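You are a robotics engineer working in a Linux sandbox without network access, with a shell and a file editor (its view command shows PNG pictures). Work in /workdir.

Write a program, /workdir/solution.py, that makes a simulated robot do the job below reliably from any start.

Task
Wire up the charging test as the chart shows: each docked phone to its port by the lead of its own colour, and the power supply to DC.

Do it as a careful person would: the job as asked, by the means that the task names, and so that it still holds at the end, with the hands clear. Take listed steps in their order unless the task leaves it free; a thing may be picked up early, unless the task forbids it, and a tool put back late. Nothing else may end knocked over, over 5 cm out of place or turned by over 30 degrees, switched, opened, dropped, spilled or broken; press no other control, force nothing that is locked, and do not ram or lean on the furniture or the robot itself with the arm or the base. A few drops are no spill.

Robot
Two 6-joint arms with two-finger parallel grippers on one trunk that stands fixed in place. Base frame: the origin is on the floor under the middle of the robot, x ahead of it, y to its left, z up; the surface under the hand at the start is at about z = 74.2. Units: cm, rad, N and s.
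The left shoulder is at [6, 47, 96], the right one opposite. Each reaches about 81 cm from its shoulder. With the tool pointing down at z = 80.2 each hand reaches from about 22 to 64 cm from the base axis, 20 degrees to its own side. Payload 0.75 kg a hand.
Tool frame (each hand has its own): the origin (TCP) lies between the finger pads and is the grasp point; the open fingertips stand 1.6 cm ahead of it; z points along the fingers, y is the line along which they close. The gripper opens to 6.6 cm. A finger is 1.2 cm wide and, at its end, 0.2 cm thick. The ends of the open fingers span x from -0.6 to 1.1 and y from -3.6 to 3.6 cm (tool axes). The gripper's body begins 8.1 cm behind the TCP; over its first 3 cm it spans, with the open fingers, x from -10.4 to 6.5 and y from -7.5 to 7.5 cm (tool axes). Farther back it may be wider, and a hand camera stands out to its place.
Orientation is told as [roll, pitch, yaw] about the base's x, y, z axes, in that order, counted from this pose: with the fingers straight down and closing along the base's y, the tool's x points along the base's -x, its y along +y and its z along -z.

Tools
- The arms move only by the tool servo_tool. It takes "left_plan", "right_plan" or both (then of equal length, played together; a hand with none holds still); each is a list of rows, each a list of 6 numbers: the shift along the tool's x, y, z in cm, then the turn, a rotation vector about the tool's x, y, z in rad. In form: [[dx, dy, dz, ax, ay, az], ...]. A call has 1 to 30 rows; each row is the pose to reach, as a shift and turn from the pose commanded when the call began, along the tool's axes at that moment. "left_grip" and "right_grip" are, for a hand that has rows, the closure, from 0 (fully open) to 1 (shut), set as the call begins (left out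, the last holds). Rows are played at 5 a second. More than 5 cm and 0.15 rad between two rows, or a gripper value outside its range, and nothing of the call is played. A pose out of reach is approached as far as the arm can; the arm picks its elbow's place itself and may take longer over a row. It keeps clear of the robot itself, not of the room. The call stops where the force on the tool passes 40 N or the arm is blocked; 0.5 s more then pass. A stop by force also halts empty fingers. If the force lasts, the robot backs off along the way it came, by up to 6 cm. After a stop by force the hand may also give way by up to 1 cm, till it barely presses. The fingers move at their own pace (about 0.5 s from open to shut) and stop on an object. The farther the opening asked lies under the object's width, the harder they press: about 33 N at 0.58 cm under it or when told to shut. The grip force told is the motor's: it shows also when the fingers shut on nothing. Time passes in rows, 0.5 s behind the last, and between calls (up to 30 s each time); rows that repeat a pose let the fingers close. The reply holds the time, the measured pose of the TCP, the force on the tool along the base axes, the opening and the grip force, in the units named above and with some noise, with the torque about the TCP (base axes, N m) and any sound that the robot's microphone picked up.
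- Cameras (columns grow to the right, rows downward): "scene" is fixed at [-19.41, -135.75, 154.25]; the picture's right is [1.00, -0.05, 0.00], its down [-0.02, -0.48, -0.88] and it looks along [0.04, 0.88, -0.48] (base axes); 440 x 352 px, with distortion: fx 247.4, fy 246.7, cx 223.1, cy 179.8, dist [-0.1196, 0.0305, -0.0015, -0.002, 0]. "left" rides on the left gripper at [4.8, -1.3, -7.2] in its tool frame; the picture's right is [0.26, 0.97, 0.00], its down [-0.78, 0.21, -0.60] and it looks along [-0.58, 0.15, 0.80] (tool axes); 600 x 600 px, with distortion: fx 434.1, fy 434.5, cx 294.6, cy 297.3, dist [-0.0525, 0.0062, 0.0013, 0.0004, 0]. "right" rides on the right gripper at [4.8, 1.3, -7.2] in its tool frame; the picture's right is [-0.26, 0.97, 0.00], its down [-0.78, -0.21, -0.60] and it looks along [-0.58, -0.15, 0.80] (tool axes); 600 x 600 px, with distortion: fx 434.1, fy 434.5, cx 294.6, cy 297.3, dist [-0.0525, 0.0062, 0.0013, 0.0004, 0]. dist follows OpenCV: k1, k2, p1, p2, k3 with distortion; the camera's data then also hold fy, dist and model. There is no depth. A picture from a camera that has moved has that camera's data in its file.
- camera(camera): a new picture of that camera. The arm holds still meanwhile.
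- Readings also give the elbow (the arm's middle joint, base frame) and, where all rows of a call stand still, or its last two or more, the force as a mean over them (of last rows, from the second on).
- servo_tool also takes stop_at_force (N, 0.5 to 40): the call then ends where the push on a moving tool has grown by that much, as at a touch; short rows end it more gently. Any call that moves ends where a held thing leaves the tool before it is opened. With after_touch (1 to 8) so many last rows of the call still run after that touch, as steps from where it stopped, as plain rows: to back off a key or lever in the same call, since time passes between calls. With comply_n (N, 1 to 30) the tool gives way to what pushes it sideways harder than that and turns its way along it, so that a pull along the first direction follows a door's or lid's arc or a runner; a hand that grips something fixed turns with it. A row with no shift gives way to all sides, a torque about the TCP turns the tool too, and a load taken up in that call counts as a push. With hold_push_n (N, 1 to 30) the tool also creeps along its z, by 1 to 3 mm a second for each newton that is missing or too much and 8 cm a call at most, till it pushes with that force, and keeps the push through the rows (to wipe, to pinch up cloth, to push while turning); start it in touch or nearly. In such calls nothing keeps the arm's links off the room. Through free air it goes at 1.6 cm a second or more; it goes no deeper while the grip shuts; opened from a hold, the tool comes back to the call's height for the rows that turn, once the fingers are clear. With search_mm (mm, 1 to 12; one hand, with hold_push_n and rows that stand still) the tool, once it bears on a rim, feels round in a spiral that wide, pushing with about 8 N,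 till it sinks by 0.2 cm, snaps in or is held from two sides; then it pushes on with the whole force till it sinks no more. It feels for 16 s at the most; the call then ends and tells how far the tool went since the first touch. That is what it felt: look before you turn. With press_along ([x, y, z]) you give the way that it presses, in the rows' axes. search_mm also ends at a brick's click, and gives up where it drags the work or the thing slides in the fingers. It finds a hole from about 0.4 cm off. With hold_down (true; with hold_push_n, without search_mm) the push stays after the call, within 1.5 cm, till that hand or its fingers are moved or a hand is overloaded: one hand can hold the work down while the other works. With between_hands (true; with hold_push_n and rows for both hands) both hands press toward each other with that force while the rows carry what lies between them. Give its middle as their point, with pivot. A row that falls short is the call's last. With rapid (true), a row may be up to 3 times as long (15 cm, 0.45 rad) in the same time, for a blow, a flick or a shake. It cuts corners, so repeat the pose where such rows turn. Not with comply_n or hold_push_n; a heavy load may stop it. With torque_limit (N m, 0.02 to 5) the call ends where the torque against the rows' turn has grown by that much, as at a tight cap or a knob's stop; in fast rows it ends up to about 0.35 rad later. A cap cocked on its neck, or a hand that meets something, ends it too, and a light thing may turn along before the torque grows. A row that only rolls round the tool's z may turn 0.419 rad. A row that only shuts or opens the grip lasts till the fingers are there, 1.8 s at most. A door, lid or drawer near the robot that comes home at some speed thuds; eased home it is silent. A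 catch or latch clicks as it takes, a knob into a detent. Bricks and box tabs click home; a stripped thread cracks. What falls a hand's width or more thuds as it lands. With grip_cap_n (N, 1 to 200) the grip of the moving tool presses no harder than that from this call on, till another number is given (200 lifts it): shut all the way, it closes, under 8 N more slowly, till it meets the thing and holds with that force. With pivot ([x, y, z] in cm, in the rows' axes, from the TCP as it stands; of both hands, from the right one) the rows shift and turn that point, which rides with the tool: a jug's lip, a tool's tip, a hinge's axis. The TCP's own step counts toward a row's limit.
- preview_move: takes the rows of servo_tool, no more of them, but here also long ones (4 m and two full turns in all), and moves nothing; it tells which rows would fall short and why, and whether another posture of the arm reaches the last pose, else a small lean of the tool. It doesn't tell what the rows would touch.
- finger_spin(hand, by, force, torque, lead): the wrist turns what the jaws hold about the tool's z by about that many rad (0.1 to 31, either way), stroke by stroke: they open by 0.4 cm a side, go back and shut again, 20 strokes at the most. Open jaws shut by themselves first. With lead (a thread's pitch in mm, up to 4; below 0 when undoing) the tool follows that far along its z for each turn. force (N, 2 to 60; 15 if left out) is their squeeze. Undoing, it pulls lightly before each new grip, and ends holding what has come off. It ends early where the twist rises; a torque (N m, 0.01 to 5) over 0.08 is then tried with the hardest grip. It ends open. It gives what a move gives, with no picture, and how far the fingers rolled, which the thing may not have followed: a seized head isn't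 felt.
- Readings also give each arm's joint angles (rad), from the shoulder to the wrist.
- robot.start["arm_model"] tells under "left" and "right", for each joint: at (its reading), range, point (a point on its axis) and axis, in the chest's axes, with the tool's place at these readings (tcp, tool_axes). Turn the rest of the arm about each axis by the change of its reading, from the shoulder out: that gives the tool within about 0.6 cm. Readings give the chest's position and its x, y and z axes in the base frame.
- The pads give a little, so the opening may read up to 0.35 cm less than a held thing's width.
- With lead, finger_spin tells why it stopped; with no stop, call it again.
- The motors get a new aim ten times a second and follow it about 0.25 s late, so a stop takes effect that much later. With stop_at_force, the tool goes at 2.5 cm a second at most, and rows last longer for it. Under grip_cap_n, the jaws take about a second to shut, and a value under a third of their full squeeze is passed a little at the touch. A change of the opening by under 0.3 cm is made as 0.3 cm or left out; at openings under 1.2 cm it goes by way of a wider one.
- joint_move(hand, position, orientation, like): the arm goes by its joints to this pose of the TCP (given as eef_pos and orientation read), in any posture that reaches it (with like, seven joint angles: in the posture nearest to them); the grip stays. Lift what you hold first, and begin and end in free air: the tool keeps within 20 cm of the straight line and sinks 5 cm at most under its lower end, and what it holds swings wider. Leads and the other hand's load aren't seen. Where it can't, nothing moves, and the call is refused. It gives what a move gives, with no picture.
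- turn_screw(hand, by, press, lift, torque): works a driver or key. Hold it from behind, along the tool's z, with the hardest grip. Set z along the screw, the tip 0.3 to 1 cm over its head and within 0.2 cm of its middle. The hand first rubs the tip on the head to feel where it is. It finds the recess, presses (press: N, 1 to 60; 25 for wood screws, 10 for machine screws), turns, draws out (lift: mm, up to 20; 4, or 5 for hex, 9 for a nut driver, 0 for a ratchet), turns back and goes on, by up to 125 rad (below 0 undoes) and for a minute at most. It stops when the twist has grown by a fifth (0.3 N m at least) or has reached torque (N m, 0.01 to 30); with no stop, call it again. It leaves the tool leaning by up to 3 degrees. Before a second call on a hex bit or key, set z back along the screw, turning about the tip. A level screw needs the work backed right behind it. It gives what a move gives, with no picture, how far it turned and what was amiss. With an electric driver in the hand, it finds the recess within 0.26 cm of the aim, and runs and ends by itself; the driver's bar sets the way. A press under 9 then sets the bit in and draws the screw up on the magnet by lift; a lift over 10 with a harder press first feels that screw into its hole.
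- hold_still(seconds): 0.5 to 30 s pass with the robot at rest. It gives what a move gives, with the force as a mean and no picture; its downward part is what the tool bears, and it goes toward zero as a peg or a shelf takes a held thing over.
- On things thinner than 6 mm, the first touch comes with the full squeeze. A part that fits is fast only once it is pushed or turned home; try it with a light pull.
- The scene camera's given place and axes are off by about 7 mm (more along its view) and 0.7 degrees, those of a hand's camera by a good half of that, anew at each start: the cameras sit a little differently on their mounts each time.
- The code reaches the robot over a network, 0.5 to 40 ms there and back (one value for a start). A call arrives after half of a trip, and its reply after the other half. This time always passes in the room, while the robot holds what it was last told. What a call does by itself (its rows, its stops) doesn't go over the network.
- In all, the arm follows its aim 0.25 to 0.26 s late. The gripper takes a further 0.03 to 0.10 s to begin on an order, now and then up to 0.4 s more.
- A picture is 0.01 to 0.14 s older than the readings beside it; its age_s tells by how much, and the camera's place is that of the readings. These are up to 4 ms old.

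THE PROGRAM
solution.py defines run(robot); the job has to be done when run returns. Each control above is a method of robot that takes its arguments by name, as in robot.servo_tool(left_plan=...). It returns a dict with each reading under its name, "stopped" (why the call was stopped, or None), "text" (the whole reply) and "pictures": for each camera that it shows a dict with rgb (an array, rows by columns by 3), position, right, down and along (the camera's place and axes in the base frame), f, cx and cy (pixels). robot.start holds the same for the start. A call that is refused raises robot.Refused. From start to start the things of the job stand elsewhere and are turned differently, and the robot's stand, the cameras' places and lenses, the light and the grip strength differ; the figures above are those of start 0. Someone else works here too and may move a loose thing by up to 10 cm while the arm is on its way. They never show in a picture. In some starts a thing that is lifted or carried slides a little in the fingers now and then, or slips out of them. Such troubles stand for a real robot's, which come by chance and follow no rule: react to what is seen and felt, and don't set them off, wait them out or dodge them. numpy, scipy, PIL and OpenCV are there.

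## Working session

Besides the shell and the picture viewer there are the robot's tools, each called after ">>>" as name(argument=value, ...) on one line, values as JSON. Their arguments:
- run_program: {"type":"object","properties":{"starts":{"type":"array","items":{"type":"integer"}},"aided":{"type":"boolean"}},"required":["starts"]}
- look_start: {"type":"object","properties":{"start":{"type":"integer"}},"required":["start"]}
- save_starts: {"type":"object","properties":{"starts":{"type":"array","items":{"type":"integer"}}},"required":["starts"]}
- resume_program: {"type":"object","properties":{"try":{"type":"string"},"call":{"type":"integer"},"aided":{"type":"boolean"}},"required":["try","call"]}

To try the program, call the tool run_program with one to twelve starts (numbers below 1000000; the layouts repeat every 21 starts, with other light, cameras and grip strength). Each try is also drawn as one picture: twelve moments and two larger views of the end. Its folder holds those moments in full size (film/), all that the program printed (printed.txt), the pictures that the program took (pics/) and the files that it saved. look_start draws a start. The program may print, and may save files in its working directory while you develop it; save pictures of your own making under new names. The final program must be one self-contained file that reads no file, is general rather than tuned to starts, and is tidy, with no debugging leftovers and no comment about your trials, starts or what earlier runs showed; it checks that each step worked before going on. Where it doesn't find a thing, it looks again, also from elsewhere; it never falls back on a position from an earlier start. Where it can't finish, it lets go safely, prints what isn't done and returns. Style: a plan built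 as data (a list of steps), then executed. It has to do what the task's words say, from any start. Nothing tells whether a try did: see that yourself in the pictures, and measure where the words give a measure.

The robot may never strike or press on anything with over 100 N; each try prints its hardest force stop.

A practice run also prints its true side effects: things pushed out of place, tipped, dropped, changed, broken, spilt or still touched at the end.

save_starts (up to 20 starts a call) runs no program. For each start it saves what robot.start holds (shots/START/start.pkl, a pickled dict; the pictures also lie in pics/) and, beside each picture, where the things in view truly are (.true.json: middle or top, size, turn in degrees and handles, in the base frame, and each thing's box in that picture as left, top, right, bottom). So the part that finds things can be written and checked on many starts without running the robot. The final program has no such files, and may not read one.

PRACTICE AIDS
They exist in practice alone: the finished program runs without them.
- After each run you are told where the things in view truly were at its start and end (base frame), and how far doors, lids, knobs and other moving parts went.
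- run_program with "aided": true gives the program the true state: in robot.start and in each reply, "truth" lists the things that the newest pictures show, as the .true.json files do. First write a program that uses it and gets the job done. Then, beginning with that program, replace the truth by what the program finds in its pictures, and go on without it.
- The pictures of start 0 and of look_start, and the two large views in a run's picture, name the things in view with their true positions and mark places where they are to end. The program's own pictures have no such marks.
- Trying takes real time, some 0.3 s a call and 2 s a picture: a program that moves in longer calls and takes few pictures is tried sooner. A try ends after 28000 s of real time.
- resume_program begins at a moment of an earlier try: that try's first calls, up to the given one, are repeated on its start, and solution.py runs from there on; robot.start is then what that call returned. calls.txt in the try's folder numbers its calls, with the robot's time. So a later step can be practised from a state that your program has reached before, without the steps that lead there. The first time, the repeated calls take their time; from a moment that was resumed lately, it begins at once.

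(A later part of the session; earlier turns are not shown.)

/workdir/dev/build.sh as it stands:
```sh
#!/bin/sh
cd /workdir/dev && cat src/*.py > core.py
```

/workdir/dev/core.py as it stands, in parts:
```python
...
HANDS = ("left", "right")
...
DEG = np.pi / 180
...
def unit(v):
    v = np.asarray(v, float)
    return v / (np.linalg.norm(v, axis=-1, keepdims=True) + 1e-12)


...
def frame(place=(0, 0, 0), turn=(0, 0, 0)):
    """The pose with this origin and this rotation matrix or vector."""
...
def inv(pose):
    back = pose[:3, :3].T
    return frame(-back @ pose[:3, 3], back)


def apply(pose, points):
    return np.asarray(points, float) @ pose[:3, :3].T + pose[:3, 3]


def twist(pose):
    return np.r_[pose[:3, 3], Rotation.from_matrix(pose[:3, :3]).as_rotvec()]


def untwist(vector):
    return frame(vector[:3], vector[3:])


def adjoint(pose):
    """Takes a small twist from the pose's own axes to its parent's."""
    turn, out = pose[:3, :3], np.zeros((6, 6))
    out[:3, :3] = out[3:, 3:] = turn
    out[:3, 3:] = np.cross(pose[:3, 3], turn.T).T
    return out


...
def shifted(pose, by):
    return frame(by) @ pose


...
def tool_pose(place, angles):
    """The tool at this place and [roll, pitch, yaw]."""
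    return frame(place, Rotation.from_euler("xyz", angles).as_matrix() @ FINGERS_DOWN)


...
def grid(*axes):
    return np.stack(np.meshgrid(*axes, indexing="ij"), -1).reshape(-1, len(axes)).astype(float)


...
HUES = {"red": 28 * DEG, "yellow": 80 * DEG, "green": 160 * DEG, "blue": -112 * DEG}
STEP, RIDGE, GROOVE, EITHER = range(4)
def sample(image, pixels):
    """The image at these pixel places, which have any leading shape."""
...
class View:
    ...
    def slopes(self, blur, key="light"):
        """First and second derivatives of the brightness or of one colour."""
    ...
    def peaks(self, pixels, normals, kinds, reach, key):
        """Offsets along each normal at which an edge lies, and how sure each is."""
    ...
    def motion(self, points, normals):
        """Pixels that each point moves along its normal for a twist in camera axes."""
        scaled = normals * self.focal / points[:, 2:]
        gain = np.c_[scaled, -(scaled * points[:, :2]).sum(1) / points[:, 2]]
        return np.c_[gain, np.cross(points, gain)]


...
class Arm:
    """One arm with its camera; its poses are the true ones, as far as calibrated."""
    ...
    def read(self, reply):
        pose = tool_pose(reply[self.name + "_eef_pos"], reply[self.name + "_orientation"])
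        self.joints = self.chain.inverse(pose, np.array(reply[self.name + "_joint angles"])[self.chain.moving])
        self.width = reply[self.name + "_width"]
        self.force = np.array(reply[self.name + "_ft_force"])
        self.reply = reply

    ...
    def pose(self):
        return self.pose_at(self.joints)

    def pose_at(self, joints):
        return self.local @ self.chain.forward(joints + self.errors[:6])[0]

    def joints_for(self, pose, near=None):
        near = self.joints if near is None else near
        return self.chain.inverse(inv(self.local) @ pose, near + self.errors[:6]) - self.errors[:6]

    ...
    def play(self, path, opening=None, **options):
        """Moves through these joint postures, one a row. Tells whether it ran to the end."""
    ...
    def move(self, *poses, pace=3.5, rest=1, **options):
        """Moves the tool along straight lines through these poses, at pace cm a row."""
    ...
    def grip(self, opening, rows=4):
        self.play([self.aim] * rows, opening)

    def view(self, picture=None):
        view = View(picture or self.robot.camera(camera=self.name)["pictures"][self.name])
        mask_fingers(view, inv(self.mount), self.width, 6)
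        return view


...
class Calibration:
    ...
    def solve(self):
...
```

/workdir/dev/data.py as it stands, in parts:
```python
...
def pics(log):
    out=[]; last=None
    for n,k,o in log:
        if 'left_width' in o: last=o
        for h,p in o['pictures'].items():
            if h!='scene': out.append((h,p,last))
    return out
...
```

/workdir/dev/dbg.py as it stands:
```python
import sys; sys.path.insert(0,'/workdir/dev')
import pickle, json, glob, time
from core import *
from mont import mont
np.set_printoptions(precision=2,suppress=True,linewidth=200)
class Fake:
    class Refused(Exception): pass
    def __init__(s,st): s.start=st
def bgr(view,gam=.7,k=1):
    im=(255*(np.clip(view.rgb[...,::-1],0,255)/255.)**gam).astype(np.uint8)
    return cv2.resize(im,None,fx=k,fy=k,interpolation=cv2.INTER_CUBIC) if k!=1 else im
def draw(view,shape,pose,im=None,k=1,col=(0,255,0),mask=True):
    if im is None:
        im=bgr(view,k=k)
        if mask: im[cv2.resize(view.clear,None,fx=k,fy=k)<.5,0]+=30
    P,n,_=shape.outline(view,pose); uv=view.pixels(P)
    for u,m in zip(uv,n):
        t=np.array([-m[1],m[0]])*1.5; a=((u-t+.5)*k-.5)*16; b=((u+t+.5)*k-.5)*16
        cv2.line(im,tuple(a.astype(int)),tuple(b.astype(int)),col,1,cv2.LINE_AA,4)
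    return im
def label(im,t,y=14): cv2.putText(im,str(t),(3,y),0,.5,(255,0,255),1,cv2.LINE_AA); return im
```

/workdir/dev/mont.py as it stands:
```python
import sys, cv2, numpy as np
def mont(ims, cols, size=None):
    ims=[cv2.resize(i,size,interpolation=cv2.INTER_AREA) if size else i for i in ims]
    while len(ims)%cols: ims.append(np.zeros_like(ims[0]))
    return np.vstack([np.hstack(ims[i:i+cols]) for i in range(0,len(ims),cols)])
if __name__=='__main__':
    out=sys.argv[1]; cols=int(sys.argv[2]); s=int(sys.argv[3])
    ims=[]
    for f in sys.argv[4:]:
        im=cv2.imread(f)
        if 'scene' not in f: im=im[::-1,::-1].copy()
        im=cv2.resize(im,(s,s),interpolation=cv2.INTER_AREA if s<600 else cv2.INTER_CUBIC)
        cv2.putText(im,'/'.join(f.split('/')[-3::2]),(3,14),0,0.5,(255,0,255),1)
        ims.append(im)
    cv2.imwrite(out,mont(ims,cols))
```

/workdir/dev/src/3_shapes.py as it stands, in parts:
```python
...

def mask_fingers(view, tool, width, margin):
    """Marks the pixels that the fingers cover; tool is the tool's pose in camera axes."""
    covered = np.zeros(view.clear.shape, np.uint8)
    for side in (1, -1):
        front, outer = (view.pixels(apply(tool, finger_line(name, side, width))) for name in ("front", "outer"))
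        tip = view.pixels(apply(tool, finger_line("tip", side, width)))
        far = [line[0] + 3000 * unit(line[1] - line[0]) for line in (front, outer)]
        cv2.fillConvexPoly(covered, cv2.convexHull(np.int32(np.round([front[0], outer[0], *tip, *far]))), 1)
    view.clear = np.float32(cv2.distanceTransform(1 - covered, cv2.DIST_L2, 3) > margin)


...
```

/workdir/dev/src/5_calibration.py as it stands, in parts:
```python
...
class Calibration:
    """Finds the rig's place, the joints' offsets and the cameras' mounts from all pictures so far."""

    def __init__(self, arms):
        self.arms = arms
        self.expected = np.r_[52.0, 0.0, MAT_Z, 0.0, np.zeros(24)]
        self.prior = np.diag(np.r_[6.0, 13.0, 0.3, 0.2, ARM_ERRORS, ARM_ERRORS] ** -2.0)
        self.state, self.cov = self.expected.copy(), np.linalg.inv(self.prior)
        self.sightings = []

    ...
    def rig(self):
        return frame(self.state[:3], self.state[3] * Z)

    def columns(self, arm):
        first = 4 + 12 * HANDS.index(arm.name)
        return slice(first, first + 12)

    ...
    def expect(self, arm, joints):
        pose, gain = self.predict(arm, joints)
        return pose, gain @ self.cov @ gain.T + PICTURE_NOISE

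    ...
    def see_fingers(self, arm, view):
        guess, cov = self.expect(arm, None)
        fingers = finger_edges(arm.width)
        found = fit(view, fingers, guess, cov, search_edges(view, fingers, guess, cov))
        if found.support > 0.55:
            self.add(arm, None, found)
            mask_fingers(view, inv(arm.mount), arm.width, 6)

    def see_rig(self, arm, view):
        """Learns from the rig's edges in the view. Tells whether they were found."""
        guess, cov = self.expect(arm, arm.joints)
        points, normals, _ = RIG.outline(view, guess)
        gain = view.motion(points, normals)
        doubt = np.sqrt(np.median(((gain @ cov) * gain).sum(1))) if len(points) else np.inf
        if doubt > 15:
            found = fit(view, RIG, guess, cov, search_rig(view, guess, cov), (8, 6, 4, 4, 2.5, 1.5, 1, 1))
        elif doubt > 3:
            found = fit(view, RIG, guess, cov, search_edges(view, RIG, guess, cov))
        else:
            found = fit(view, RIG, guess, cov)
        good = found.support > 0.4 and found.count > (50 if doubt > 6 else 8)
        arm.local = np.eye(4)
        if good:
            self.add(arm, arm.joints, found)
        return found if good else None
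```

```bash
cd /workdir/dev; sed -i 's/good = found.support > 0.4 and found.count > (50 if doubt > 6 else 8)/good = found.support > 0.55 and found.count > 50 if doubt > 6 else found.support > 0.4 and found.count > 8/' src/5_calibration.py; ./build.sh
cat > wrap.py <<'E'
import pickle, time
class Logged:
    def __init__(s,robot):
        s._r=robot; s.start=robot.start; s.Refused=robot.Refused; s.log=[('start',{},s.strip(robot.start))]; s.truth={}; s.note(robot.start)
    def strip(s,o): return {**o,'pictures':{h:{k:v for k,v in p.items() if k!='rgb'} for h,p in o.get('pictures',{}).items()}}
    def note(s,o):
        t=o.get('truth')
        if t: s.last_truth=t
    def __getattr__(s,name):
        f=getattr(s._r,name)
        def call(**k):
            o=f(**k); s.log.append((name,k,s.strip(o))); s.note(o); return o
        return call
    def save(s): pickle.dump(s.log,open('log.pkl','wb'))
E
cat > exp.py <<'E'
import sys; sys.path.insert(0,'/workdir/dev')
from core import *
from wrap import Logged
import pickle
np.set_printoptions(precision=2,suppress=True,linewidth=200)
HALF={'slim':(1.25,.65,.4),'wide':(1.45,.85,.45),'round':(1.45,.6,.55)}
TIP={'slim':.7,'wide':.7,'round':.9}
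class Exp:
    def __init__(s,robot):
        s.r=Logged(robot); s.arms={h:Arm(s.r,h) for h in HANDS}; s.cal=Calibration(list(s.arms.values())); s.things={}; s.rec=[]
        for h,a in s.arms.items():
            v=a.view(robot.start['pictures'][h]); s.cal.see_fingers(a,v); s.cal.see_rig(a,v)
        s.take_truth()
        for a in s.arms.values(): s.park(a)
        for h,a in s.arms.items():
            g=1 if h=='left' else -1
            for x,y,z,yaw,tilt in((-22,26,22,-20,0),(-20,8,24,0,15),(-16,6,10,20,25),(-14,26,10,-35,25)):
                a.move(s.cal.rig@tool_pose((x,g*y,z),(0,-tilt*DEG,g*yaw*DEG))); s.look(a,'cal',True)
            s.park(a)
        print(s.cal.state[:4],np.sqrt(np.diag(s.cal.cov))[:4])
    def take_truth(s):
        t=getattr(s.r,'last_truth',[]) if 'last_truth' in s.r.__dict__ else []
        if isinstance(t,dict): t=t.get('things',t)
        s.seen=t
        for th in t:
            n=th['name']
            if 'plug' in n:
                if 'black' in n:
                    old=[k for k in s.things if k.startswith('black') and np.linalg.norm(np.subtract(s.things[k]['centre'],th['centre']))<4]
                    n=old[0] if old else n+str(sum(k.startswith('black') for k in s.things))
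                s.things[n]=th
    def look(s,a,tag,fingers=False,**k):
        v=a.view()
        if fingers: s.cal.see_fingers(a,v)
        g,_=s.cal.expect(a,a.joints); f=s.cal.see_rig(a,v); s.take_truth()
        print(len(s.r.log)-1,a.name,tag,None if f is None else (round(f.support,2),round(f.count),twist(f.pose@inv(g))*[1,1,1,57,57,57]))
        s.rec.append(dict(i=len(s.r.log)-1,hand=a.name,tag=tag,joints=a.joints,width=a.width,truth=s.seen,**k)); return v,f
    def park(s,a):
        g=1 if a.name=='left' else -1; p=a.pose
        a.move(shifted(p,Z*max(0,92-p[2,3])),tool_pose((30,g*42,100),(0,0,0)),pace=4.5,opening=6.6)
    def plug(s,n):
        t=s.things[n]; kind=n.split()[1]
        T=frame(t['centre'],Z*(t['yaw']+90)*DEG)@frame((-TIP[kind]/2,0,0)); return T,kind
    def settle(s,a,goal,n=2):
        for i in range(n):
            a.play([a.aim+a.joints_for(goal)-a.joints]*2)
        return goal[:3,3]-a.pose[:3,3]
    def pick(s,a,n,tilt=30):
        T,kind=s.plug(n); h=HALF[kind]
        G=tool_pose((-.2,0,1.647*np.cos(tilt*DEG)+.95*np.sin(tilt*DEG)-h[2]),(0,-tilt*DEG,0)); g=T@G
        a.move(shifted(g,12*Z),opening=6.6); s.look(a,'high',plug=n)
        T,kind=s.plug(n); g=T@G
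        a.move(shifted(g,3*Z),opening=2*h[1]+1.4); s.look(a,'hover',plug=n)
        a.move(shifted(g,1.2*Z),pace=1); e=s.settle(a,shifted(g,1.1*Z),1); s.look(a,'low',plug=n)
        a.move(shifted(a.pose_at(a.aim),-1.25*Z),pace=.5); print('  down',a.pose[:3,3]-g[:3,3],a.force); s.look(a,'down',plug=n)
        a.grip(0); print('  grip',a.width); held=inv(a.pose)@T; s.look(a,'grip',plug=n,held=held)
        a.move(shifted(g,5*Z),pace=1.5); s.look(a,'lift',plug=n,held=held); print('  ',a.width)
        return g,held,kind
    def save(s):
        s.r.save(); pickle.dump((s.cal.state,s.rec),open('rec.pkl','wb'))
E
cat > ../solution.py <<'E'
import sys; sys.path.insert(0,'/workdir/dev')
from exp import *
def run(robot):
    e=Exp(robot)
    try:
        print(list(e.things))
        last=None
        for n in sorted(e.things,key=lambda n:-e.things[n]['centre'][1]):
            a=e.arms['left' if e.things[n]['centre'][1]>0 else 'right']
            if last not in(None,a): e.park(last)
            last=a
            g,held,kind=e.pick(a,n)
            a.move(shifted(g,.1*Z),pace=1.5); a.grip(a.width+1); a.move(shifted(g,8*Z))
    finally: e.save()
E
df -h /workdir | tail -1
```

```text
/dev/vda        252G  2.1G   80G   3% /
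```

>>> run_program(starts=[0,4,9], aided=true)

```text
start 0: the program ran to its end; ended at 179 s after 181 calls; force stops 0; side effects: none; picture: runs/011_start0/film.png
truly, at the start (base frame, cm): red lead middle [38.0, -4.5, 74.4]; red slim plug middle [49.9, -3.6, 74.6], turned -108.0 degrees; red wide plug middle [47.2, -12.2, 74.6], turned -108.0 degrees; green lead middle [35.2, 26.4, 74.4]; green slim plug middle [46.9, 28.8, 74.6], turned -100.0 degrees; green wide plug middle [45.4, 20.0, 74.6], turned -100.0 degrees; yellow lead middle [31.2, 4.6, 74.3]; yellow slim plug middle [43.2, 5.4, 74.6], turned -109.0 degrees; yellow wide plug middle [40.0, -3.4, 74.7], turned -107.0 degrees; blue lead middle [28.0, -13.7, 74.3]; blue slim plug middle [38.3, -7.6, 74.6], turned -83.0 degrees; blue wide plug middle [39.5, -16.7, 74.6], turned -82.0 degrees; black lead middle [35.1, -27.1, 74.4]; black round plug middle [46.5, -30.9, 74.7], turned -131.0 degrees; black round plug middle [40.7, -37.7, 74.7], turned -131.0 degrees; docked phone middle [58.7, -21.9, 77.6], turned -97.0 degrees
truly, at the end (base frame, cm): red lead middle [38.0, -4.5, 74.4]; red slim plug middle [49.7, -3.8, 74.6], turned -110.0 degrees; yellow lead middle [31.2, 4.4, 74.3]; yellow slim plug middle [43.3, 5.3, 74.6], turned -108.0 degrees; yellow wide plug middle [39.8, -3.8, 74.7], turned -109.0 degrees; blue lead middle [28.2, -13.7, 74.3]; black lead middle [35.2, -27.0, 74.4]; black round plug middle [46.4, -31.0, 74.7], turned -133.0 degrees; black round plug middle [40.7, -37.6, 74.7], turned -130.0 degrees; docked phone middle [57.6, -30.8, 77.6], turned -97.0 degrees; docked phone middle [58.7, -21.9, 77.6], turned -97.0 degrees; freshly glued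 phone middle [40.8, -67.5, 76.1], turned -97.0 degrees; short parts rest middle [49.6, 43.7, 74.8], turned -97.0 degrees; ribbed wooden rest middle [50.7, -68.8, 74.9], turned -97.0 degrees; lilac back glass middle [50.7, -68.8, 75.7], turned -97.0 degrees; windowed silicone pad middle [60.6, -70.0, 75.8], turned -97.0 degrees
p 1.19
112 right grip (np.float64(0.75), 35, array([-0.01, -0.01, -0.  ,  0.03, -0.01, -0.01]))
114 right lift (np.float64(0.75), 40, array([-0.01, -0.02, -0.01, -0.  , -0.03,  0.  ]))
   1.19
119 right high (np.float64(0.72), 160, array([-0.01,  0.03,  0.01,  0.03, -0.04, -0.02]))
121 right hover (np.float64(0.72), 60, array([ 0.  , -0.01,  0.  , -0.03,  0.  ,  0.01]))
124 right low (np.float64(0.69), 35, array([-0.  , -0.  ,  0.  , -0.03, -0.01, -0.01]))
  down [0.01 0.01 0.04] [1.2 1.  1.8]
126 right down (np.float64(0.59), 31, array([ 0.01,  0.01,  0.02, -0.08,  0.02, -0.02]))
  grip 1.59
128 right grip (np.float64(0.59), 18, array([ 0.01,  0.01,  0.01, -0.07,  0.03, -0.03]))
130 right lift (np.float64(0.7), 36, array([-0.02,  0.02,  0.01, -0.05, -0.01,  0.01]))
   1.59
135 right high (np.float64(0.71), 155, array([-0.01, -0.02,  0.03,  0.05,  0.01,  0.02]))
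137 right hover (np.float64(0.72), 45, array([-0.01, -0.01, -0.02, -0.02, -0.04, -0.  ]))
140 right low (np.float64(0.73), 48, array([-0.  , -0.01, -0.01,  0.01, -0.02,  0.02]))
  down [-0.17 -0.1  -0.13] [-6.4 -6.  11.5]
142 right down (np.float64(0.72), 46, array([-0.01,  0.02, -0.01, -0.06, -0.04,  0.01]))
  grip 1.59
144 right grip (np.float64(0.72), 18, array([ 0.  , -0.01,  0.  ,  0.01,  0.  , -0.  ]))
146 right lift (np.float64(0.65), 25, array([ 0.01, -0.03,  0.  ,  0.07,  0.01,  0.  ]))
   1.59
151 right high (np.float64(0.73), 100, array([-0.01,  0.03,  0.05, -0.01,  0.07,  0.02]))
153 right hover (np.float64(0.74), 48, array([-0.01,  0.01, -0.01, -0.01, -0.02, -0.03]))
156 right low (np.float64(0.74), 36, array([-0.01,  0.01, -0.02, -0.02, -0.01, -0.01]))
  down [-0.11 -0.11 -0.14] [-1.4 -0.7  2.3]
158 right down (np.float64(0.71), 33, array([ 0.  ,  0.03, -0.01, -0.05,  0.03,  0.01]))
  grip 1.08
160 right grip (np.float64(0.69), 21, array([-0.  ,  0.02,  0.01, -0.03, -0.  , -0.01]))
162 right lift (np.float64(0.67), 44, array([ 0.02,  0.02, -0.  , -0.02,  0.01, -0.04]))
   1.08
167 right high (np.float64(0.74), 55, array([ 0.01,  0.01,  0.04,  0.03,  0.02, -0.03]))
169 right hover (np.float64(0.72), 26, array([ 0.  , -0.01,  0.01,  0.02,  0.  , -0.01]))
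172 right low (np.float64(0.66), 15, array([ 0.  ,  0.  ,  0.01, -0.01,  0.  ,  0.01]))
  down [ 0.01  0.07 -0.12] [-0.6 -0.1  1.5]
174 right down (np.float64(0.68), 11, array([-0.  , -0.  ,  0.  ,  0.  , -0.01, -0.  ]))
  grip 1.08
176 right grip None
178 right lift (np.float64(0.73), 15, array([-0.,  0., -0., -0., -0.,  0.]))
   1.08

start 4: the program ran to its end; ended at 180 s after 181 calls; force stops 0; side effects: none; picture: runs/011_start4/film.png
truly, at the start (base frame, cm): red lead middle [31.8, 11.9, 74.5]; red slim plug middle [43.7, 10.2, 74.6], turned -121.0 degrees; red wide plug middle [39.1, 2.5, 74.6], turned -121.0 degrees; green lead middle [39.0, 36.6, 74.4]; green slim plug middle [50.4, 40.1, 74.6], turned -95.0 degrees; green wide plug middle [49.7, 31.1, 74.6], turned -95.0 degrees; yellow lead middle [32.2, 19.0, 74.5]; yellow slim plug middle [42.1, 25.9, 74.6], turned -79.0 degrees; yellow wide plug middle [43.9, 17.1, 74.7], turned -78.0 degrees; blue lead middle [30.4, -3.3, 74.4]; blue slim plug middle [42.2, -3.2, 74.6], turned -112.0 degrees; blue wide plug middle [39.0, -11.6, 74.6], turned -112.0 degrees; black lead middle [26.1, -19.9, 74.4]; black round plug middle [37.9, -17.8, 74.7], turned -102.0 degrees; black round plug middle [36.0, -26.6, 74.7], turned -102.0 degrees; docked phone middle [53.8, -11.7, 77.6], turned -104.0 degrees
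truly, at the end (base frame, cm): red lead middle [32.1, 11.8, 74.5]; red slim plug middle [44.1, 10.0, 74.6], turned -119.0 degrees; red wide plug middle [39.2, 2.5, 74.6], turned -120.0 degrees; blue lead middle [30.0, -3.3, 74.4]; blue slim plug middle [41.9, -3.4, 74.6], turned -112.0 degrees; black lead middle [26.0, -19.9, 74.4]; black round plug middle [37.7, -18.0, 74.7], turned -103.0 degrees; black round plug middle [35.9, -26.6, 74.7], turned -102.0 degrees; docked phone middle [51.6, -20.4, 77.6], turned -104.0 degrees; docked phone middle [53.8, -11.7, 77.6], turned -104.0 degrees; freshly glued phone middle [30.7, -54.9, 76.1], turned -104.0 degrees; ribbed wooden rest middle [40.4, -57.3, 74.9], turned -104.0 degrees; lilac back glass middle [40.4, -57.3, 75.7], turned -104.0 degrees; short parts rest middle [52.6, 54.5, 74.8], turned -104.0 degrees; phone battery middle [55.3, 51.2, 75.7], turned -104.0 degrees; windowed silicone pad middle [50.1, -59.7, 75.8], turned -104.0 degrees
3,  0.03]))
113 left lift (np.float64(0.73), 47, array([-0.  ,  0.  , -0.02, -0.05, -0.04,  0.01]))
   1.59
119 right high (np.float64(0.72), 183, array([ 0.01, -0.02, -0.03, -0.02, -0.01,  0.09]))
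121 right hover (np.float64(0.68), 38, array([-0.01, -0.01,  0.01, -0.04,  0.01,  0.02]))
124 right low (np.float64(0.62), 32, array([-0.02, -0.02,  0.01, -0.03, -0.01, -0.02]))
  down [-0.08 -0.18 -0.07] [-4.8 -6.7  6.5]
126 right down (np.float64(0.63), 31, array([-0.01, -0.02,  0.01, -0.05,  0.01, -0.02]))
  grip 1.17
128 right grip (np.float64(0.58), 19, array([-0.01, -0.  ,  0.01, -0.04,  0.  , -0.04]))
130 right lift (np.float64(0.6), 36, array([-0.01,  0.01, -0.01, -0.  , -0.01, -0.02]))
   1.17
135 right high (np.float64(0.73), 149, array([-0.01, -0.01,  0.  ,  0.01, -0.  ,  0.07]))
137 right hover (np.float64(0.74), 61, array([-0.01,  0.  ,  0.01, -0.04, -0.02, -0.  ]))
140 right low (np.float64(0.74), 53, array([ 0.  , -0.01, -0.  , -0.02,  0.01, -0.01]))
  down [ 0.02 -0.22 -0.05] [-4.5 -4.9  6.9]
142 right down (np.float64(0.72), 47, array([-0.02, -0.02,  0.  , -0.04, -0.01, -0.01]))
  grip 1.59
144 right grip (np.float64(0.63), 27, array([-0.01, -0.03,  0.  ,  0.02, -0.  ,  0.01]))
146 right lift (np.float64(0.6), 33, array([-0.  , -0.01,  0.02,  0.01, -0.  , -0.  ]))
   1.59
151 right high (np.float64(0.73), 143, array([-0.02,  0.02,  0.04,  0.  ,  0.01,  0.07]))
153 right hover (np.float64(0.69), 40, array([-0.02, -0.01,  0.02,  0.01, -0.03,  0.  ]))
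156 right low (np.float64(0.7), 29, array([-0.03, -0.  , -0.  , -0.02, -0.04, -0.01]))
  down [-0.06 -0.12 -0.05] [-4.1 -3.  10.4]
158 right down (np.float64(0.7), 29, array([-0.02, -0.01, -0.  , -0.02, -0.02, -0.01]))
  grip 1.08
160 right grip (np.float64(0.62), 10, array([ 0.01,  0.01, -0.  , -0.03,  0.01, -0.01]))
162 right lift (np.float64(0.67), 42, array([ 0.01, -0.01,  0.01,  0.01, -0.02,  0.02]))
   1.08
167 right high (np.float64(0.74), 108, array([-0.01,  0.01,  0.03,  0.01,  0.  ,  0.04]))
169 right hover (np.float64(0.76), 39, array([-0.  ,  0.03, -0.  , -0.03, -0.  ,  0.02]))
172 right low (np.float64(0.76), 33, array([-0.01,  0.02, -0.  , -0.02, -0.02,  0.01]))
  down [-0.15 -0.2  -0.06] [-6.1 -3.6 11.4]
174 right down (np.float64(0.75), 27, array([-0.02,  0.  , -0.  ,  0.01, -0.04,  0.01]))
  grip 1.08
176 right grip (np.float64(0.73), 17, array([-0.02,  0.  ,  0.  , -0.  , -0.03, -0.  ]))
178 right lift (np.float64(0.71), 41, array([ 0.01, -0.  , -0.02,  0.01,  0.02, -0.01]))
   1.08

start 9: the program ran to its end; ended at 177 s after 181 calls; force stops 0; side effects: none; picture: runs/011_start9/film.png
truly, at the start (base frame, cm): red lead middle [34.6, 7.5, 74.5]; red slim plug middle [46.7, 10.7, 74.6], turned -106.0 degrees; red wide plug middle [44.4, 2.0, 74.6], turned -106.0 degrees; green lead middle [24.1, 26.7, 74.0]; green slim plug middle [35.2, 30.8, 74.6], turned -92.0 degrees; green wide plug middle [35.0, 21.8, 74.6], turned -92.0 degrees; yellow lead middle [26.8, 7.2, 74.3]; yellow slim plug middle [36.7, 13.8, 74.6], turned -79.0 degrees; yellow wide plug middle [38.6, 5.0, 74.6], turned -79.0 degrees; blue lead middle [33.0, -7.7, 74.4]; blue slim plug middle [44.5, -4.4, 74.6], turned -96.0 degrees; blue wide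 plug middle [43.6, -13.4, 74.6], turned -96.0 degrees; black lead middle [34.8, -19.6, 74.4]; black round plug middle [46.7, -17.9, 74.7], turned -104.0 degrees; black round plug middle [44.5, -26.6, 74.7], turned -104.0 degrees; docked phone middle [58.1, 20.8, 77.6], turned -89.0 degrees
truly, at the end (base frame, cm): red lead middle [34.6, 7.3, 74.5]; red slim plug middle [46.8, 10.7, 74.6], turned -105.0 degrees; red wide plug middle [44.2, 1.7, 74.6], turned -106.0 degrees; blue lead middle [32.9, -7.8, 74.4]; blue slim plug middle [44.3, -4.7, 74.6], turned -98.0 degrees; black lead middle [34.8, -19.8, 74.4]; black round plug middle [46.7, -17.9, 74.7], turned -103.0 degrees; black round plug middle [44.5, -26.8, 74.7], turned -103.0 degrees; docked phone middle [58.4, -17.2, 77.6], turned -89.0 degrees; docked phone middle [58.3, -8.2, 77.6], turned -89.0 degrees; freshly glued phone middle [46.7, -55.8, 76.1], turned -89.0 degrees; phone battery middle [44.2, 53.1, 75.7], turned -89.0 degrees; short parts rest middle [40.6, 55.7, 74.8], turned -89.0 degrees; ribbed wooden rest middle [56.7, -55.7, 74.9], turned -89.0 degrees; lilac back glass middle [56.7, -55.7, 75.7], turned -89.0 degrees; windowed silicone pad middle [66.6, -55.6, 75.8], turned -89.0 degrees
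0.  , -0.  ]))
113 left lift (np.float64(0.65), 26, array([-0.02, -0.01, -0.02, -0.01, -0.07, -0.01]))
   1.58
119 right high (np.float64(0.72), 174, array([-0.  ,  0.01, -0.01,  0.02, -0.08,  0.05]))
121 right hover (np.float64(0.73), 56, array([-0.03, -0.03, -0.01, -0.08, -0.05,  0.07]))
124 right low (np.float64(0.72), 47, array([-0.03, -0.02,  0.  , -0.04, -0.02, -0.02]))
  down [-0.05 -0.08 -0.13] [-3.2 -3.8  5.4]
126 right down (np.float64(0.69), 43, array([-0.04, -0.01, -0.  , -0.07, -0.03, -0.  ]))
  grip 1.2
128 right grip (np.float64(0.66), 21, array([-0.02,  0.  ,  0.  , -0.03, -0.02,  0.01]))
130 right lift (np.float64(0.62), 36, array([-0.  ,  0.  ,  0.03, -0.  , -0.03, -0.  ]))
   1.2
135 right high (np.float64(0.75), 150, array([-0.01, -0.02,  0.09,  0.1 ,  0.04,  0.07]))
137 right hover (np.float64(0.75), 59, array([-0.03, -0.  ,  0.03,  0.01, -0.03,  0.02]))
140 right low (np.float64(0.74), 47, array([-0.04, -0.01,  0.02, -0.02, -0.06,  0.02]))
  down [ 0.01  0.02 -0.08] [-1.6  0.   4.7]
142 right down (np.float64(0.74), 43, array([-0.03, -0.01,  0.  , -0.02, -0.04, -0.01]))
  grip 1.58
144 right grip (np.float64(0.73), 31, array([-0.02, -0.  , -0.  , -0.03, -0.03, -0.  ]))
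146 right lift (np.float64(0.71), 33, array([ 0.  , -0.  ,  0.  ,  0.01,  0.01, -0.  ]))
   1.58
151 right high (np.float64(0.74), 102, array([ 0.02, -0.  ,  0.07,  0.06,  0.03,  0.06]))
153 right hover (np.float64(0.73), 41, array([ 0.01,  0.01,  0.04, -0.03,  0.04, -0.02]))
156 right low (np.float64(0.74), 38, array([-0.01,  0.03,  0.02, -0.05, -0.03, -0.03]))
  down [-0.1   0.04 -0.1 ] [0.1 0.7 1.5]
158 right down (np.float64(0.73), 33, array([-0.03,  0.01,  0.04, -0.03, -0.04, -0.02]))
  grip 1.08
160 right grip (np.float64(0.7), 16, array([-0.02, -0.01, -0.01, -0.03, -0.03,  0.03]))
162 right lift (np.float64(0.62), 26, array([ 0.01, -0.01,  0.02,  0.01,  0.02,  0.01]))
   1.08
167 right high (np.float64(0.74), 87, array([ 0.01,  0.02,  0.08,  0.06,  0.05, -0.01]))
169 right hover (np.float64(0.73), 50, array([ 0.  , -0.01,  0.04,  0.04,  0.03,  0.01]))
172 right low (np.float64(0.73), 36, array([ 0.  ,  0.03,  0.03, -0.04,  0.01,  0.04]))
  down [-0.08  0.02 -0.16] [-3.  -1.2  3.5]
174 right down (np.float64(0.72), 28, array([-0.02,  0.02,  0.02, -0.04, -0.03,  0.02]))
  grip 1.08
176 right grip (np.float64(0.59), 13, array([ 0.01,  0.02,  0.02, -0.04,  0.02,  0.01]))
178 right lift (np.float64(0.69), 33, array([ 0.02,  0.  ,  0.03,  0.02,  0.07, -0.  ]))
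   1.08
```

```bash
cd /workdir/dev; ls ../runs/011_start0 ../runs/011_start0/pics | head -20; cat >> dbg.py <<'E'
def picture(run,i,hand,log):
    f=f'{run}/pics/{i:03d}_{hand}.png'
    return {**log[i][2]['pictures'][hand],'rgb':cv2.imread(f)[...,::-1]}
def load(run):
    run='/workdir/runs/'+run; log=pickle.load(open(run+'/log.pkl','rb'))
    files={h:sorted(glob.glob(f'{run}/pics/*_{h}.png')) for h in HANDS}; n={h:0 for h in HANDS}; pics={}
    for i,(name,k,o) in enumerate(log):
        for h in o['pictures']:
            if h in HANDS: pics[i,h]=files[h][n[h]]; n[h]+=1
    def pic(i,h): return {**log[i][2]['pictures'][h],'rgb':cv2.imread(pics[i,h])[...,::-1]}
    st={**log[0][2],'pictures':{h:pic(0,h) for h in HANDS}}
    return log,st,pic
def restore(run):
    log,st,pic=load(run); state,rec=pickle.load(open(f'/workdir/runs/{run}/rec.pkl','rb'))
    arms={h:Arm(Fake(st),h) for h in HANDS}; c=Calibration(list(arms.values())); c.state=state
    for a in arms.values(): a.errors=state[c.columns(a)]
    def view(r):
        a=arms[r['hand']]; a.joints=r['joints']; a.width=r['width']; return a,a.view(pic(r['i'],r['hand']))
    return c,rec,view
E
cat > t2.py <<'E'
from dbg import *
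ims=[]
for run in ('011_start0','011_start4','011_start9'):
    c,rec,view=restore(run); seen=set()
    for kind in ('slim','round'):
        n=[r['plug'] for r in rec if kind in r.get('plug','')][0 if run[-1]=='0' else 1]
        for r in rec:
            if r.get('plug')==n and r['tag'] in('hover','down','lift'):
                a,v=view(r); ims.append(label(bgr(v,k=1)[280:500,190:410],r['tag']))
cv2.imwrite('z.png',cv2.resize(mont(ims,6),None,fx=1.45,fy=1.45,interpolation=cv2.INTER_CUBIC))
E
python3 t2.py
```

```text
../runs/011_start0:
calls.txt
film
film.png
log.pkl
pics
printed.txt
rec.pkl
solution.py

../runs/011_start0/pics:
000_left.json
000_left.png
000_right.json
000_right.png
000_scene.json
000_scene.png
005_left.json
005_left.png
007_left.json
```

View /workdir/dev/z.png

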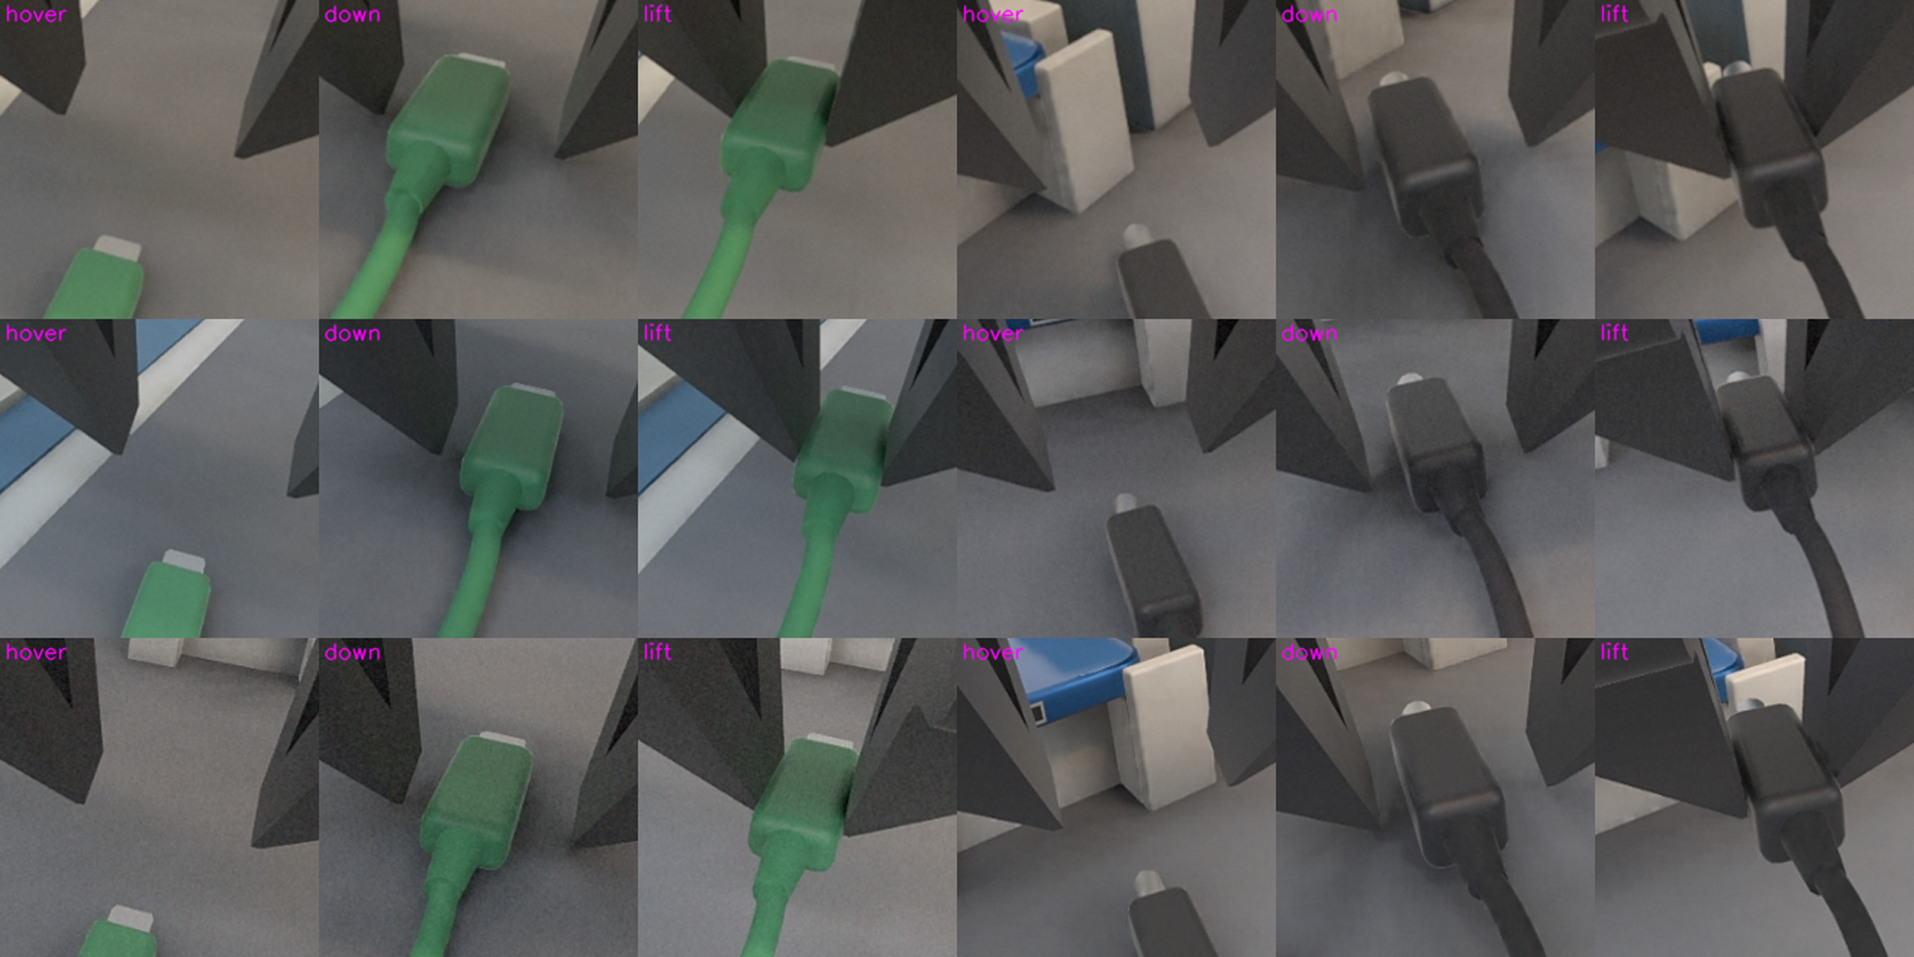

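```bash
cd /workdir/dev; cat > src/6_plugs.py <<'E'
# ---------------------------------------------------------------------- plugs

@dataclass(frozen=True)
class Kind:
    """A plug's body by its half sizes and corner radius, and its metal tip's length."""
    half: tuple
    radius: float
    tip: float


KINDS = {"slim": Kind((1.25, 0.65, 0.4), 0.2, 0.7),
         "wide": Kind((1.4, 0.85, 0.45), 0.2, 0.8),
         "round": Kind((1.45, 0.6, 0.55), 0.2, 0.9)}


def hull_samples(view, points, spacing):
    """Points along the outline of a convex cloud, their outward normals, and the outline."""
    pixels = np.float32(view.pixels(points))
    order = cv2.convexHull(pixels, returnPoints=False).ravel()
    order = np.r_[order, order[0]]
    run = np.r_[0, np.cumsum(np.linalg.norm(np.diff(pixels[order], axis=0), axis=1))]
    stops = np.linspace(0, run[-1], int(np.clip(run[-1] / spacing, 12, 120)), endpoint=False)
    samples = np.transpose([np.interp(stops, run, points[order, axis]) for axis in range(3)])
    sides = np.diff(pixels[order], axis=0)[np.minimum(np.searchsorted(run, stops, "right"), len(run) - 1) - 1]
    return samples, unit(sides)[:, ::-1] * [1, -1], pixels[order]


def depth_inside(outline, pixels):
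    return np.array([cv2.pointPolygonTest(outline, (float(u), float(v)), True) for u, v in pixels])


class PlugShape:
    """The silhouette of a plug's body and of the sleeve behind it."""

    def __init__(self, colour, kind):
        self.key = colour if colour in HUES else "light"
        round_off = unit(grid(*[[0, 0.2, 0.42, 0.68, 1]] * 3)[1:]) * kind.radius
        corner = np.unique(round_off.round(4), axis=0) + kind.half - kind.radius
        self.body = (grid(*[[1, -1]] * 3)[:, None] * corner).reshape(-1, 3)
        turns = np.arange(24) * np.pi / 12
        circle = np.c_[0 * turns, np.cos(turns), np.sin(turns)]
        self.sleeve = np.vstack([radius * circle - (kind.half[0] + back) * X for back, radius in SLEEVE])

    def outline(self, view, pose):
        body, body_normals, body_line = hull_samples(view, apply(pose, self.body), 3)
        sleeve, sleeve_normals, sleeve_line = hull_samples(view, apply(pose, self.sleeve), 3)
        across = np.abs(sleeve_normals @ unit(np.diff(view.pixels(apply(pose, [-X, X])), axis=0)[0])) < 0.4
        points, normals = np.vstack([body, sleeve]), np.vstack([body_normals, sleeve_normals])
        seen = np.r_[depth_inside(sleeve_line, view.pixels(body)) < -3,
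                     across & (depth_inside(body_line, view.pixels(sleeve)) < -3)]
        pixels = view.pixels(points)
        seen &= ((pixels > 4) & (pixels < view.size - 5)).all(1) & (sample(view.clear, pixels) > 0.5)
        return points[seen], normals[seen] * (-1 if self.key in HUES else 1), np.full(seen.sum(), STEP)


SLEEVE = ((0.0, 0.34), (0.85, 0.25))
E
python3 - <<'E'
p='src/3_shapes.py'; s=open(p).read()
s=s.replace('def mask_fingers(view, tool, width, margin):','def mask_fingers(view, tool, width, margin, sides=(1, -1)):').replace("    for side in (1, -1):\n        front, outer","    for side in sides:\n        front, outer")
open(p,'w').write(s)
E
./build.sh
cat > ba3.py <<'E'
from dbg import *
import core
TIP={'slim':.7,'wide':.7,'round':.9}
D={k:[] for k in KINDS}
for run in ('011_start0','011_start4','011_start9'):
    c,rec,view=restore(run); G={}
    for r in rec:
        if r['tag'] in('high','hover','low','down'):
            n=r['plug']; col,kind=n.split()[:2]; a,v=view(r); C=a.pose@a.mount
            th=[t for t in r['truth'] if t['name']==f'{col} {kind} plug']
            if not th: continue
            t=min(th,key=lambda t:np.linalg.norm(np.array(t['centre'][:2])-a.pose[:2,3]))
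            if t['tilt']<90: continue
            v.slopes(1.,col if col in HUES else 'light'); v.chroma=None; v.light=None; v.rgb=v.rgb.astype(np.uint8)
            G.setdefault(n,[col,t,[]])[2].append((v,C))
    for n,g in G.items(): D[n.split()[1]].append(g+[c.state[2]])
ims=[]
for kind,G in D.items():
    par=np.r_[KINDS[kind].half,KINDS[kind].radius,.34,.25]
    def shape(col,par):
        core.SLEEVE=((0,par[4]),(.85,par[5])); return PlugShape(col,Kind(tuple(par[:3]),par[3],0))
    T=[frame([*t['centre'][:2],z+par[2]],Z*(t['yaw']+90)*DEG)@frame((-.35,0,0)) for col,t,V,z in G]
    for it,w in enumerate((5,4,3,2,2,1.5,1,1,1,1)):
        A=np.eye(6)/.1**2; b=np.zeros(6); res=[]; back=[]
        for j,(col,t,V,z) in enumerate(G):
            S=shape(col,par); H=np.zeros((12,12)); g=np.zeros(12)
            for v,C in V:
                M=inv(C)@T[j]; P,n,k=S.outline(v,M); off,sure=v.peaks(v.pixels(P),n,k,int(2.5*w+1),S.key)
                m=sure*np.exp(-.5*(off/w)**2); tot=m.sum(1); e=(m*off).sum(1)/(tot+1e-9); ww=tot/(tot+.3)
                J=v.motion(P,n); L=apply(inv(M),P); sl=L[:,0]<-par[0]-.01; gl=J[:,:3]@M[:3,:3]; nn=unit(gl)*(-1 if col in HUES else 1)
                fr=np.clip((-L[:,0]-par[0])/.85,0,1); rad=(gl*unit(L*[0,1,1])).sum(1)
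                Jp=np.c_[np.where(sl[:,None],gl*[-1,0,0],gl*np.sign(L)),np.where(sl,0,(gl*(nn-np.sign(L))).sum(1)),sl*rad*(1-fr),sl*rad*fr]
                Jv=np.c_[J@adjoint(M),Jp]; h=J.T@(J*ww[:,None]); Wn=np.linalg.inv(h+np.linalg.inv(np.diag([.01]*3+[.0004]*3)**2)); B=Jv.T@(J*ww[:,None])
                H+=Jv.T@(Jv*ww[:,None])-B@Wn@B.T; g+=Jv.T@(ww*e)-B@Wn@(J.T@(ww*e)); res.append((ww.mean(),np.sqrt((ww*e*e).sum()/ww.sum())))
                if it==9 and j in(0,3) and v is V[-1][0]: ims.append(draw(v,S,M,k=4,mask=False)[1150:1850,850:1550])
            r=Rotation.from_matrix(T[j][:3,:3]).as_euler('xyz')
            for row,err,sg in ((np.eye(12)[2]-np.eye(12)[8],z+par[2]-T[j][2,3],.03),(np.eye(12)[3],-r[0],.01),(np.eye(12)[4],-r[1],.01)): H+=np.outer(row,row)/sg**2; g+=row*err/sg**2
            Hi=np.linalg.inv(H[:6,:6]); A+=H[6:,6:]-H[6:,:6]@Hi@H[:6,6:]; b+=g[6:]-H[6:,:6]@Hi@g[:6]; back.append((Hi,H[:6,6:],g[:6]))
        d=np.linalg.solve(A,b)*(it>1); par=par+d
        for j,(Hi,Hp,g) in enumerate(back): T[j]=T[j]@untwist(Hi@(g-Hp@d))
    print(kind,par.round(3).tolist(),np.mean(res,0),len(G))
    print(np.array([np.r_[apply(inv(T[j]),t['centre'])[:2],T[j][2,3]-z-par[2],Rotation.from_matrix(T[j][:3,:3]).as_euler('xyz',True)-[0,0,t['yaw']+90]] for j,(col,t,V,z) in enumerate(G)]).T)
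cv2.imwrite('z.png',mont(ims,3,(600,600)))
E
python3 ba3.py
```

```text
slim [1.294, 0.638, 0.388, 0.241, 0.35, 0.252] [nan nan] 11
[[ 0.73  0.54  0.49  0.05  0.08  0.11  0.03  0.21  0.21  0.36  0.33]
 [-0.22 -0.11 -0.17  0.    0.04 -0.09 -0.08 -0.22 -0.2  -0.2  -0.17]
 [ 0.06  0.01 -0.03 -0.05  0.03 -0.   -0.02 -0.02 -0.01 -0.02 -0.02]
 [-0.02  0.22 -0.08 -0.04  0.08  0.05 -0.1   0.28  0.12  0.11 -0.19]
 [ 0.58  0.23 -0.55 -0.24  0.36  0.24  0.19  0.24  0.02 -0.41  0.09]
 [ 0.32  0.48  0.33  0.18  0.36  0.24  0.3   0.34  0.48  0.45 -0.26]]
wide [1.343, 0.836, 0.436, 0.237, 0.347, 0.251] [nan nan] 10
[[ 0.82  0.55  0.35  0.16  0.21  0.22  0.38  0.4   0.49  0.43]
 [-0.16 -0.17 -0.24 -0.02 -0.09 -0.06 -0.23 -0.22 -0.28 -0.23]
 [ 0.02 -0.01 -0.03 -0.   -0.01 -0.02 -0.02 -0.02 -0.03 -0.02]
 [ 0.43  0.07 -0.11  0.17  0.02 -0.24  0.34  0.4   0.15 -0.41]
 [ 0.49 -0.18  0.16  0.1   0.26  0.33  0.11  0.04 -0.45  0.04]
 [ 0.46  0.48  0.    0.3  -0.19  0.08  0.26  0.39  0.46 -0.46]]
round [1.404, 0.553, 0.494, 0.195, 0.307, 0.241] [nan nan] 6
[[ 0.56  0.47  0.21  0.19  0.49  0.34]
 [-0.22 -0.15  0.   -0.   -0.23 -0.2 ]
 [ 0.03  0.02  0.04  0.01  0.02 -0.  ]
 [-0.09 -0.61 -0.34 -0.76 -0.35 -0.65]
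 [ 0.09  0.17 -0.19 -0.01  0.17 -0.3 ]
 [ 0.37  0.36 -0.57 -0.45  0.07  0.03]]/workdir/dev/ba3.py:34: RuntimeWarning: Mean of empty slice.
  H+=Jv.T@(Jv*ww[:,None])-B@Wn@B.T; g+=Jv.T@(ww*e)-B@Wn@(J.T@(ww*e)); res.append((ww.mean(),np.sqrt((ww*e*e).sum()/ww.sum())))
numpy/_core/_methods.py:144: RuntimeWarning: invalid value encountered in scalar divide
  ret = ret.dtype.type(ret / rcount)
/workdir/dev/ba3.py:34: RuntimeWarning: invalid value encountered in scalar divide
  H+=Jv.T@(Jv*ww[:,None])-B@Wn@B.T; g+=Jv.T@(ww*e)-B@Wn@(J.T@(ww*e)); res.append((ww.mean(),np.sqrt((ww*e*e).sum()/ww.sum())))
```

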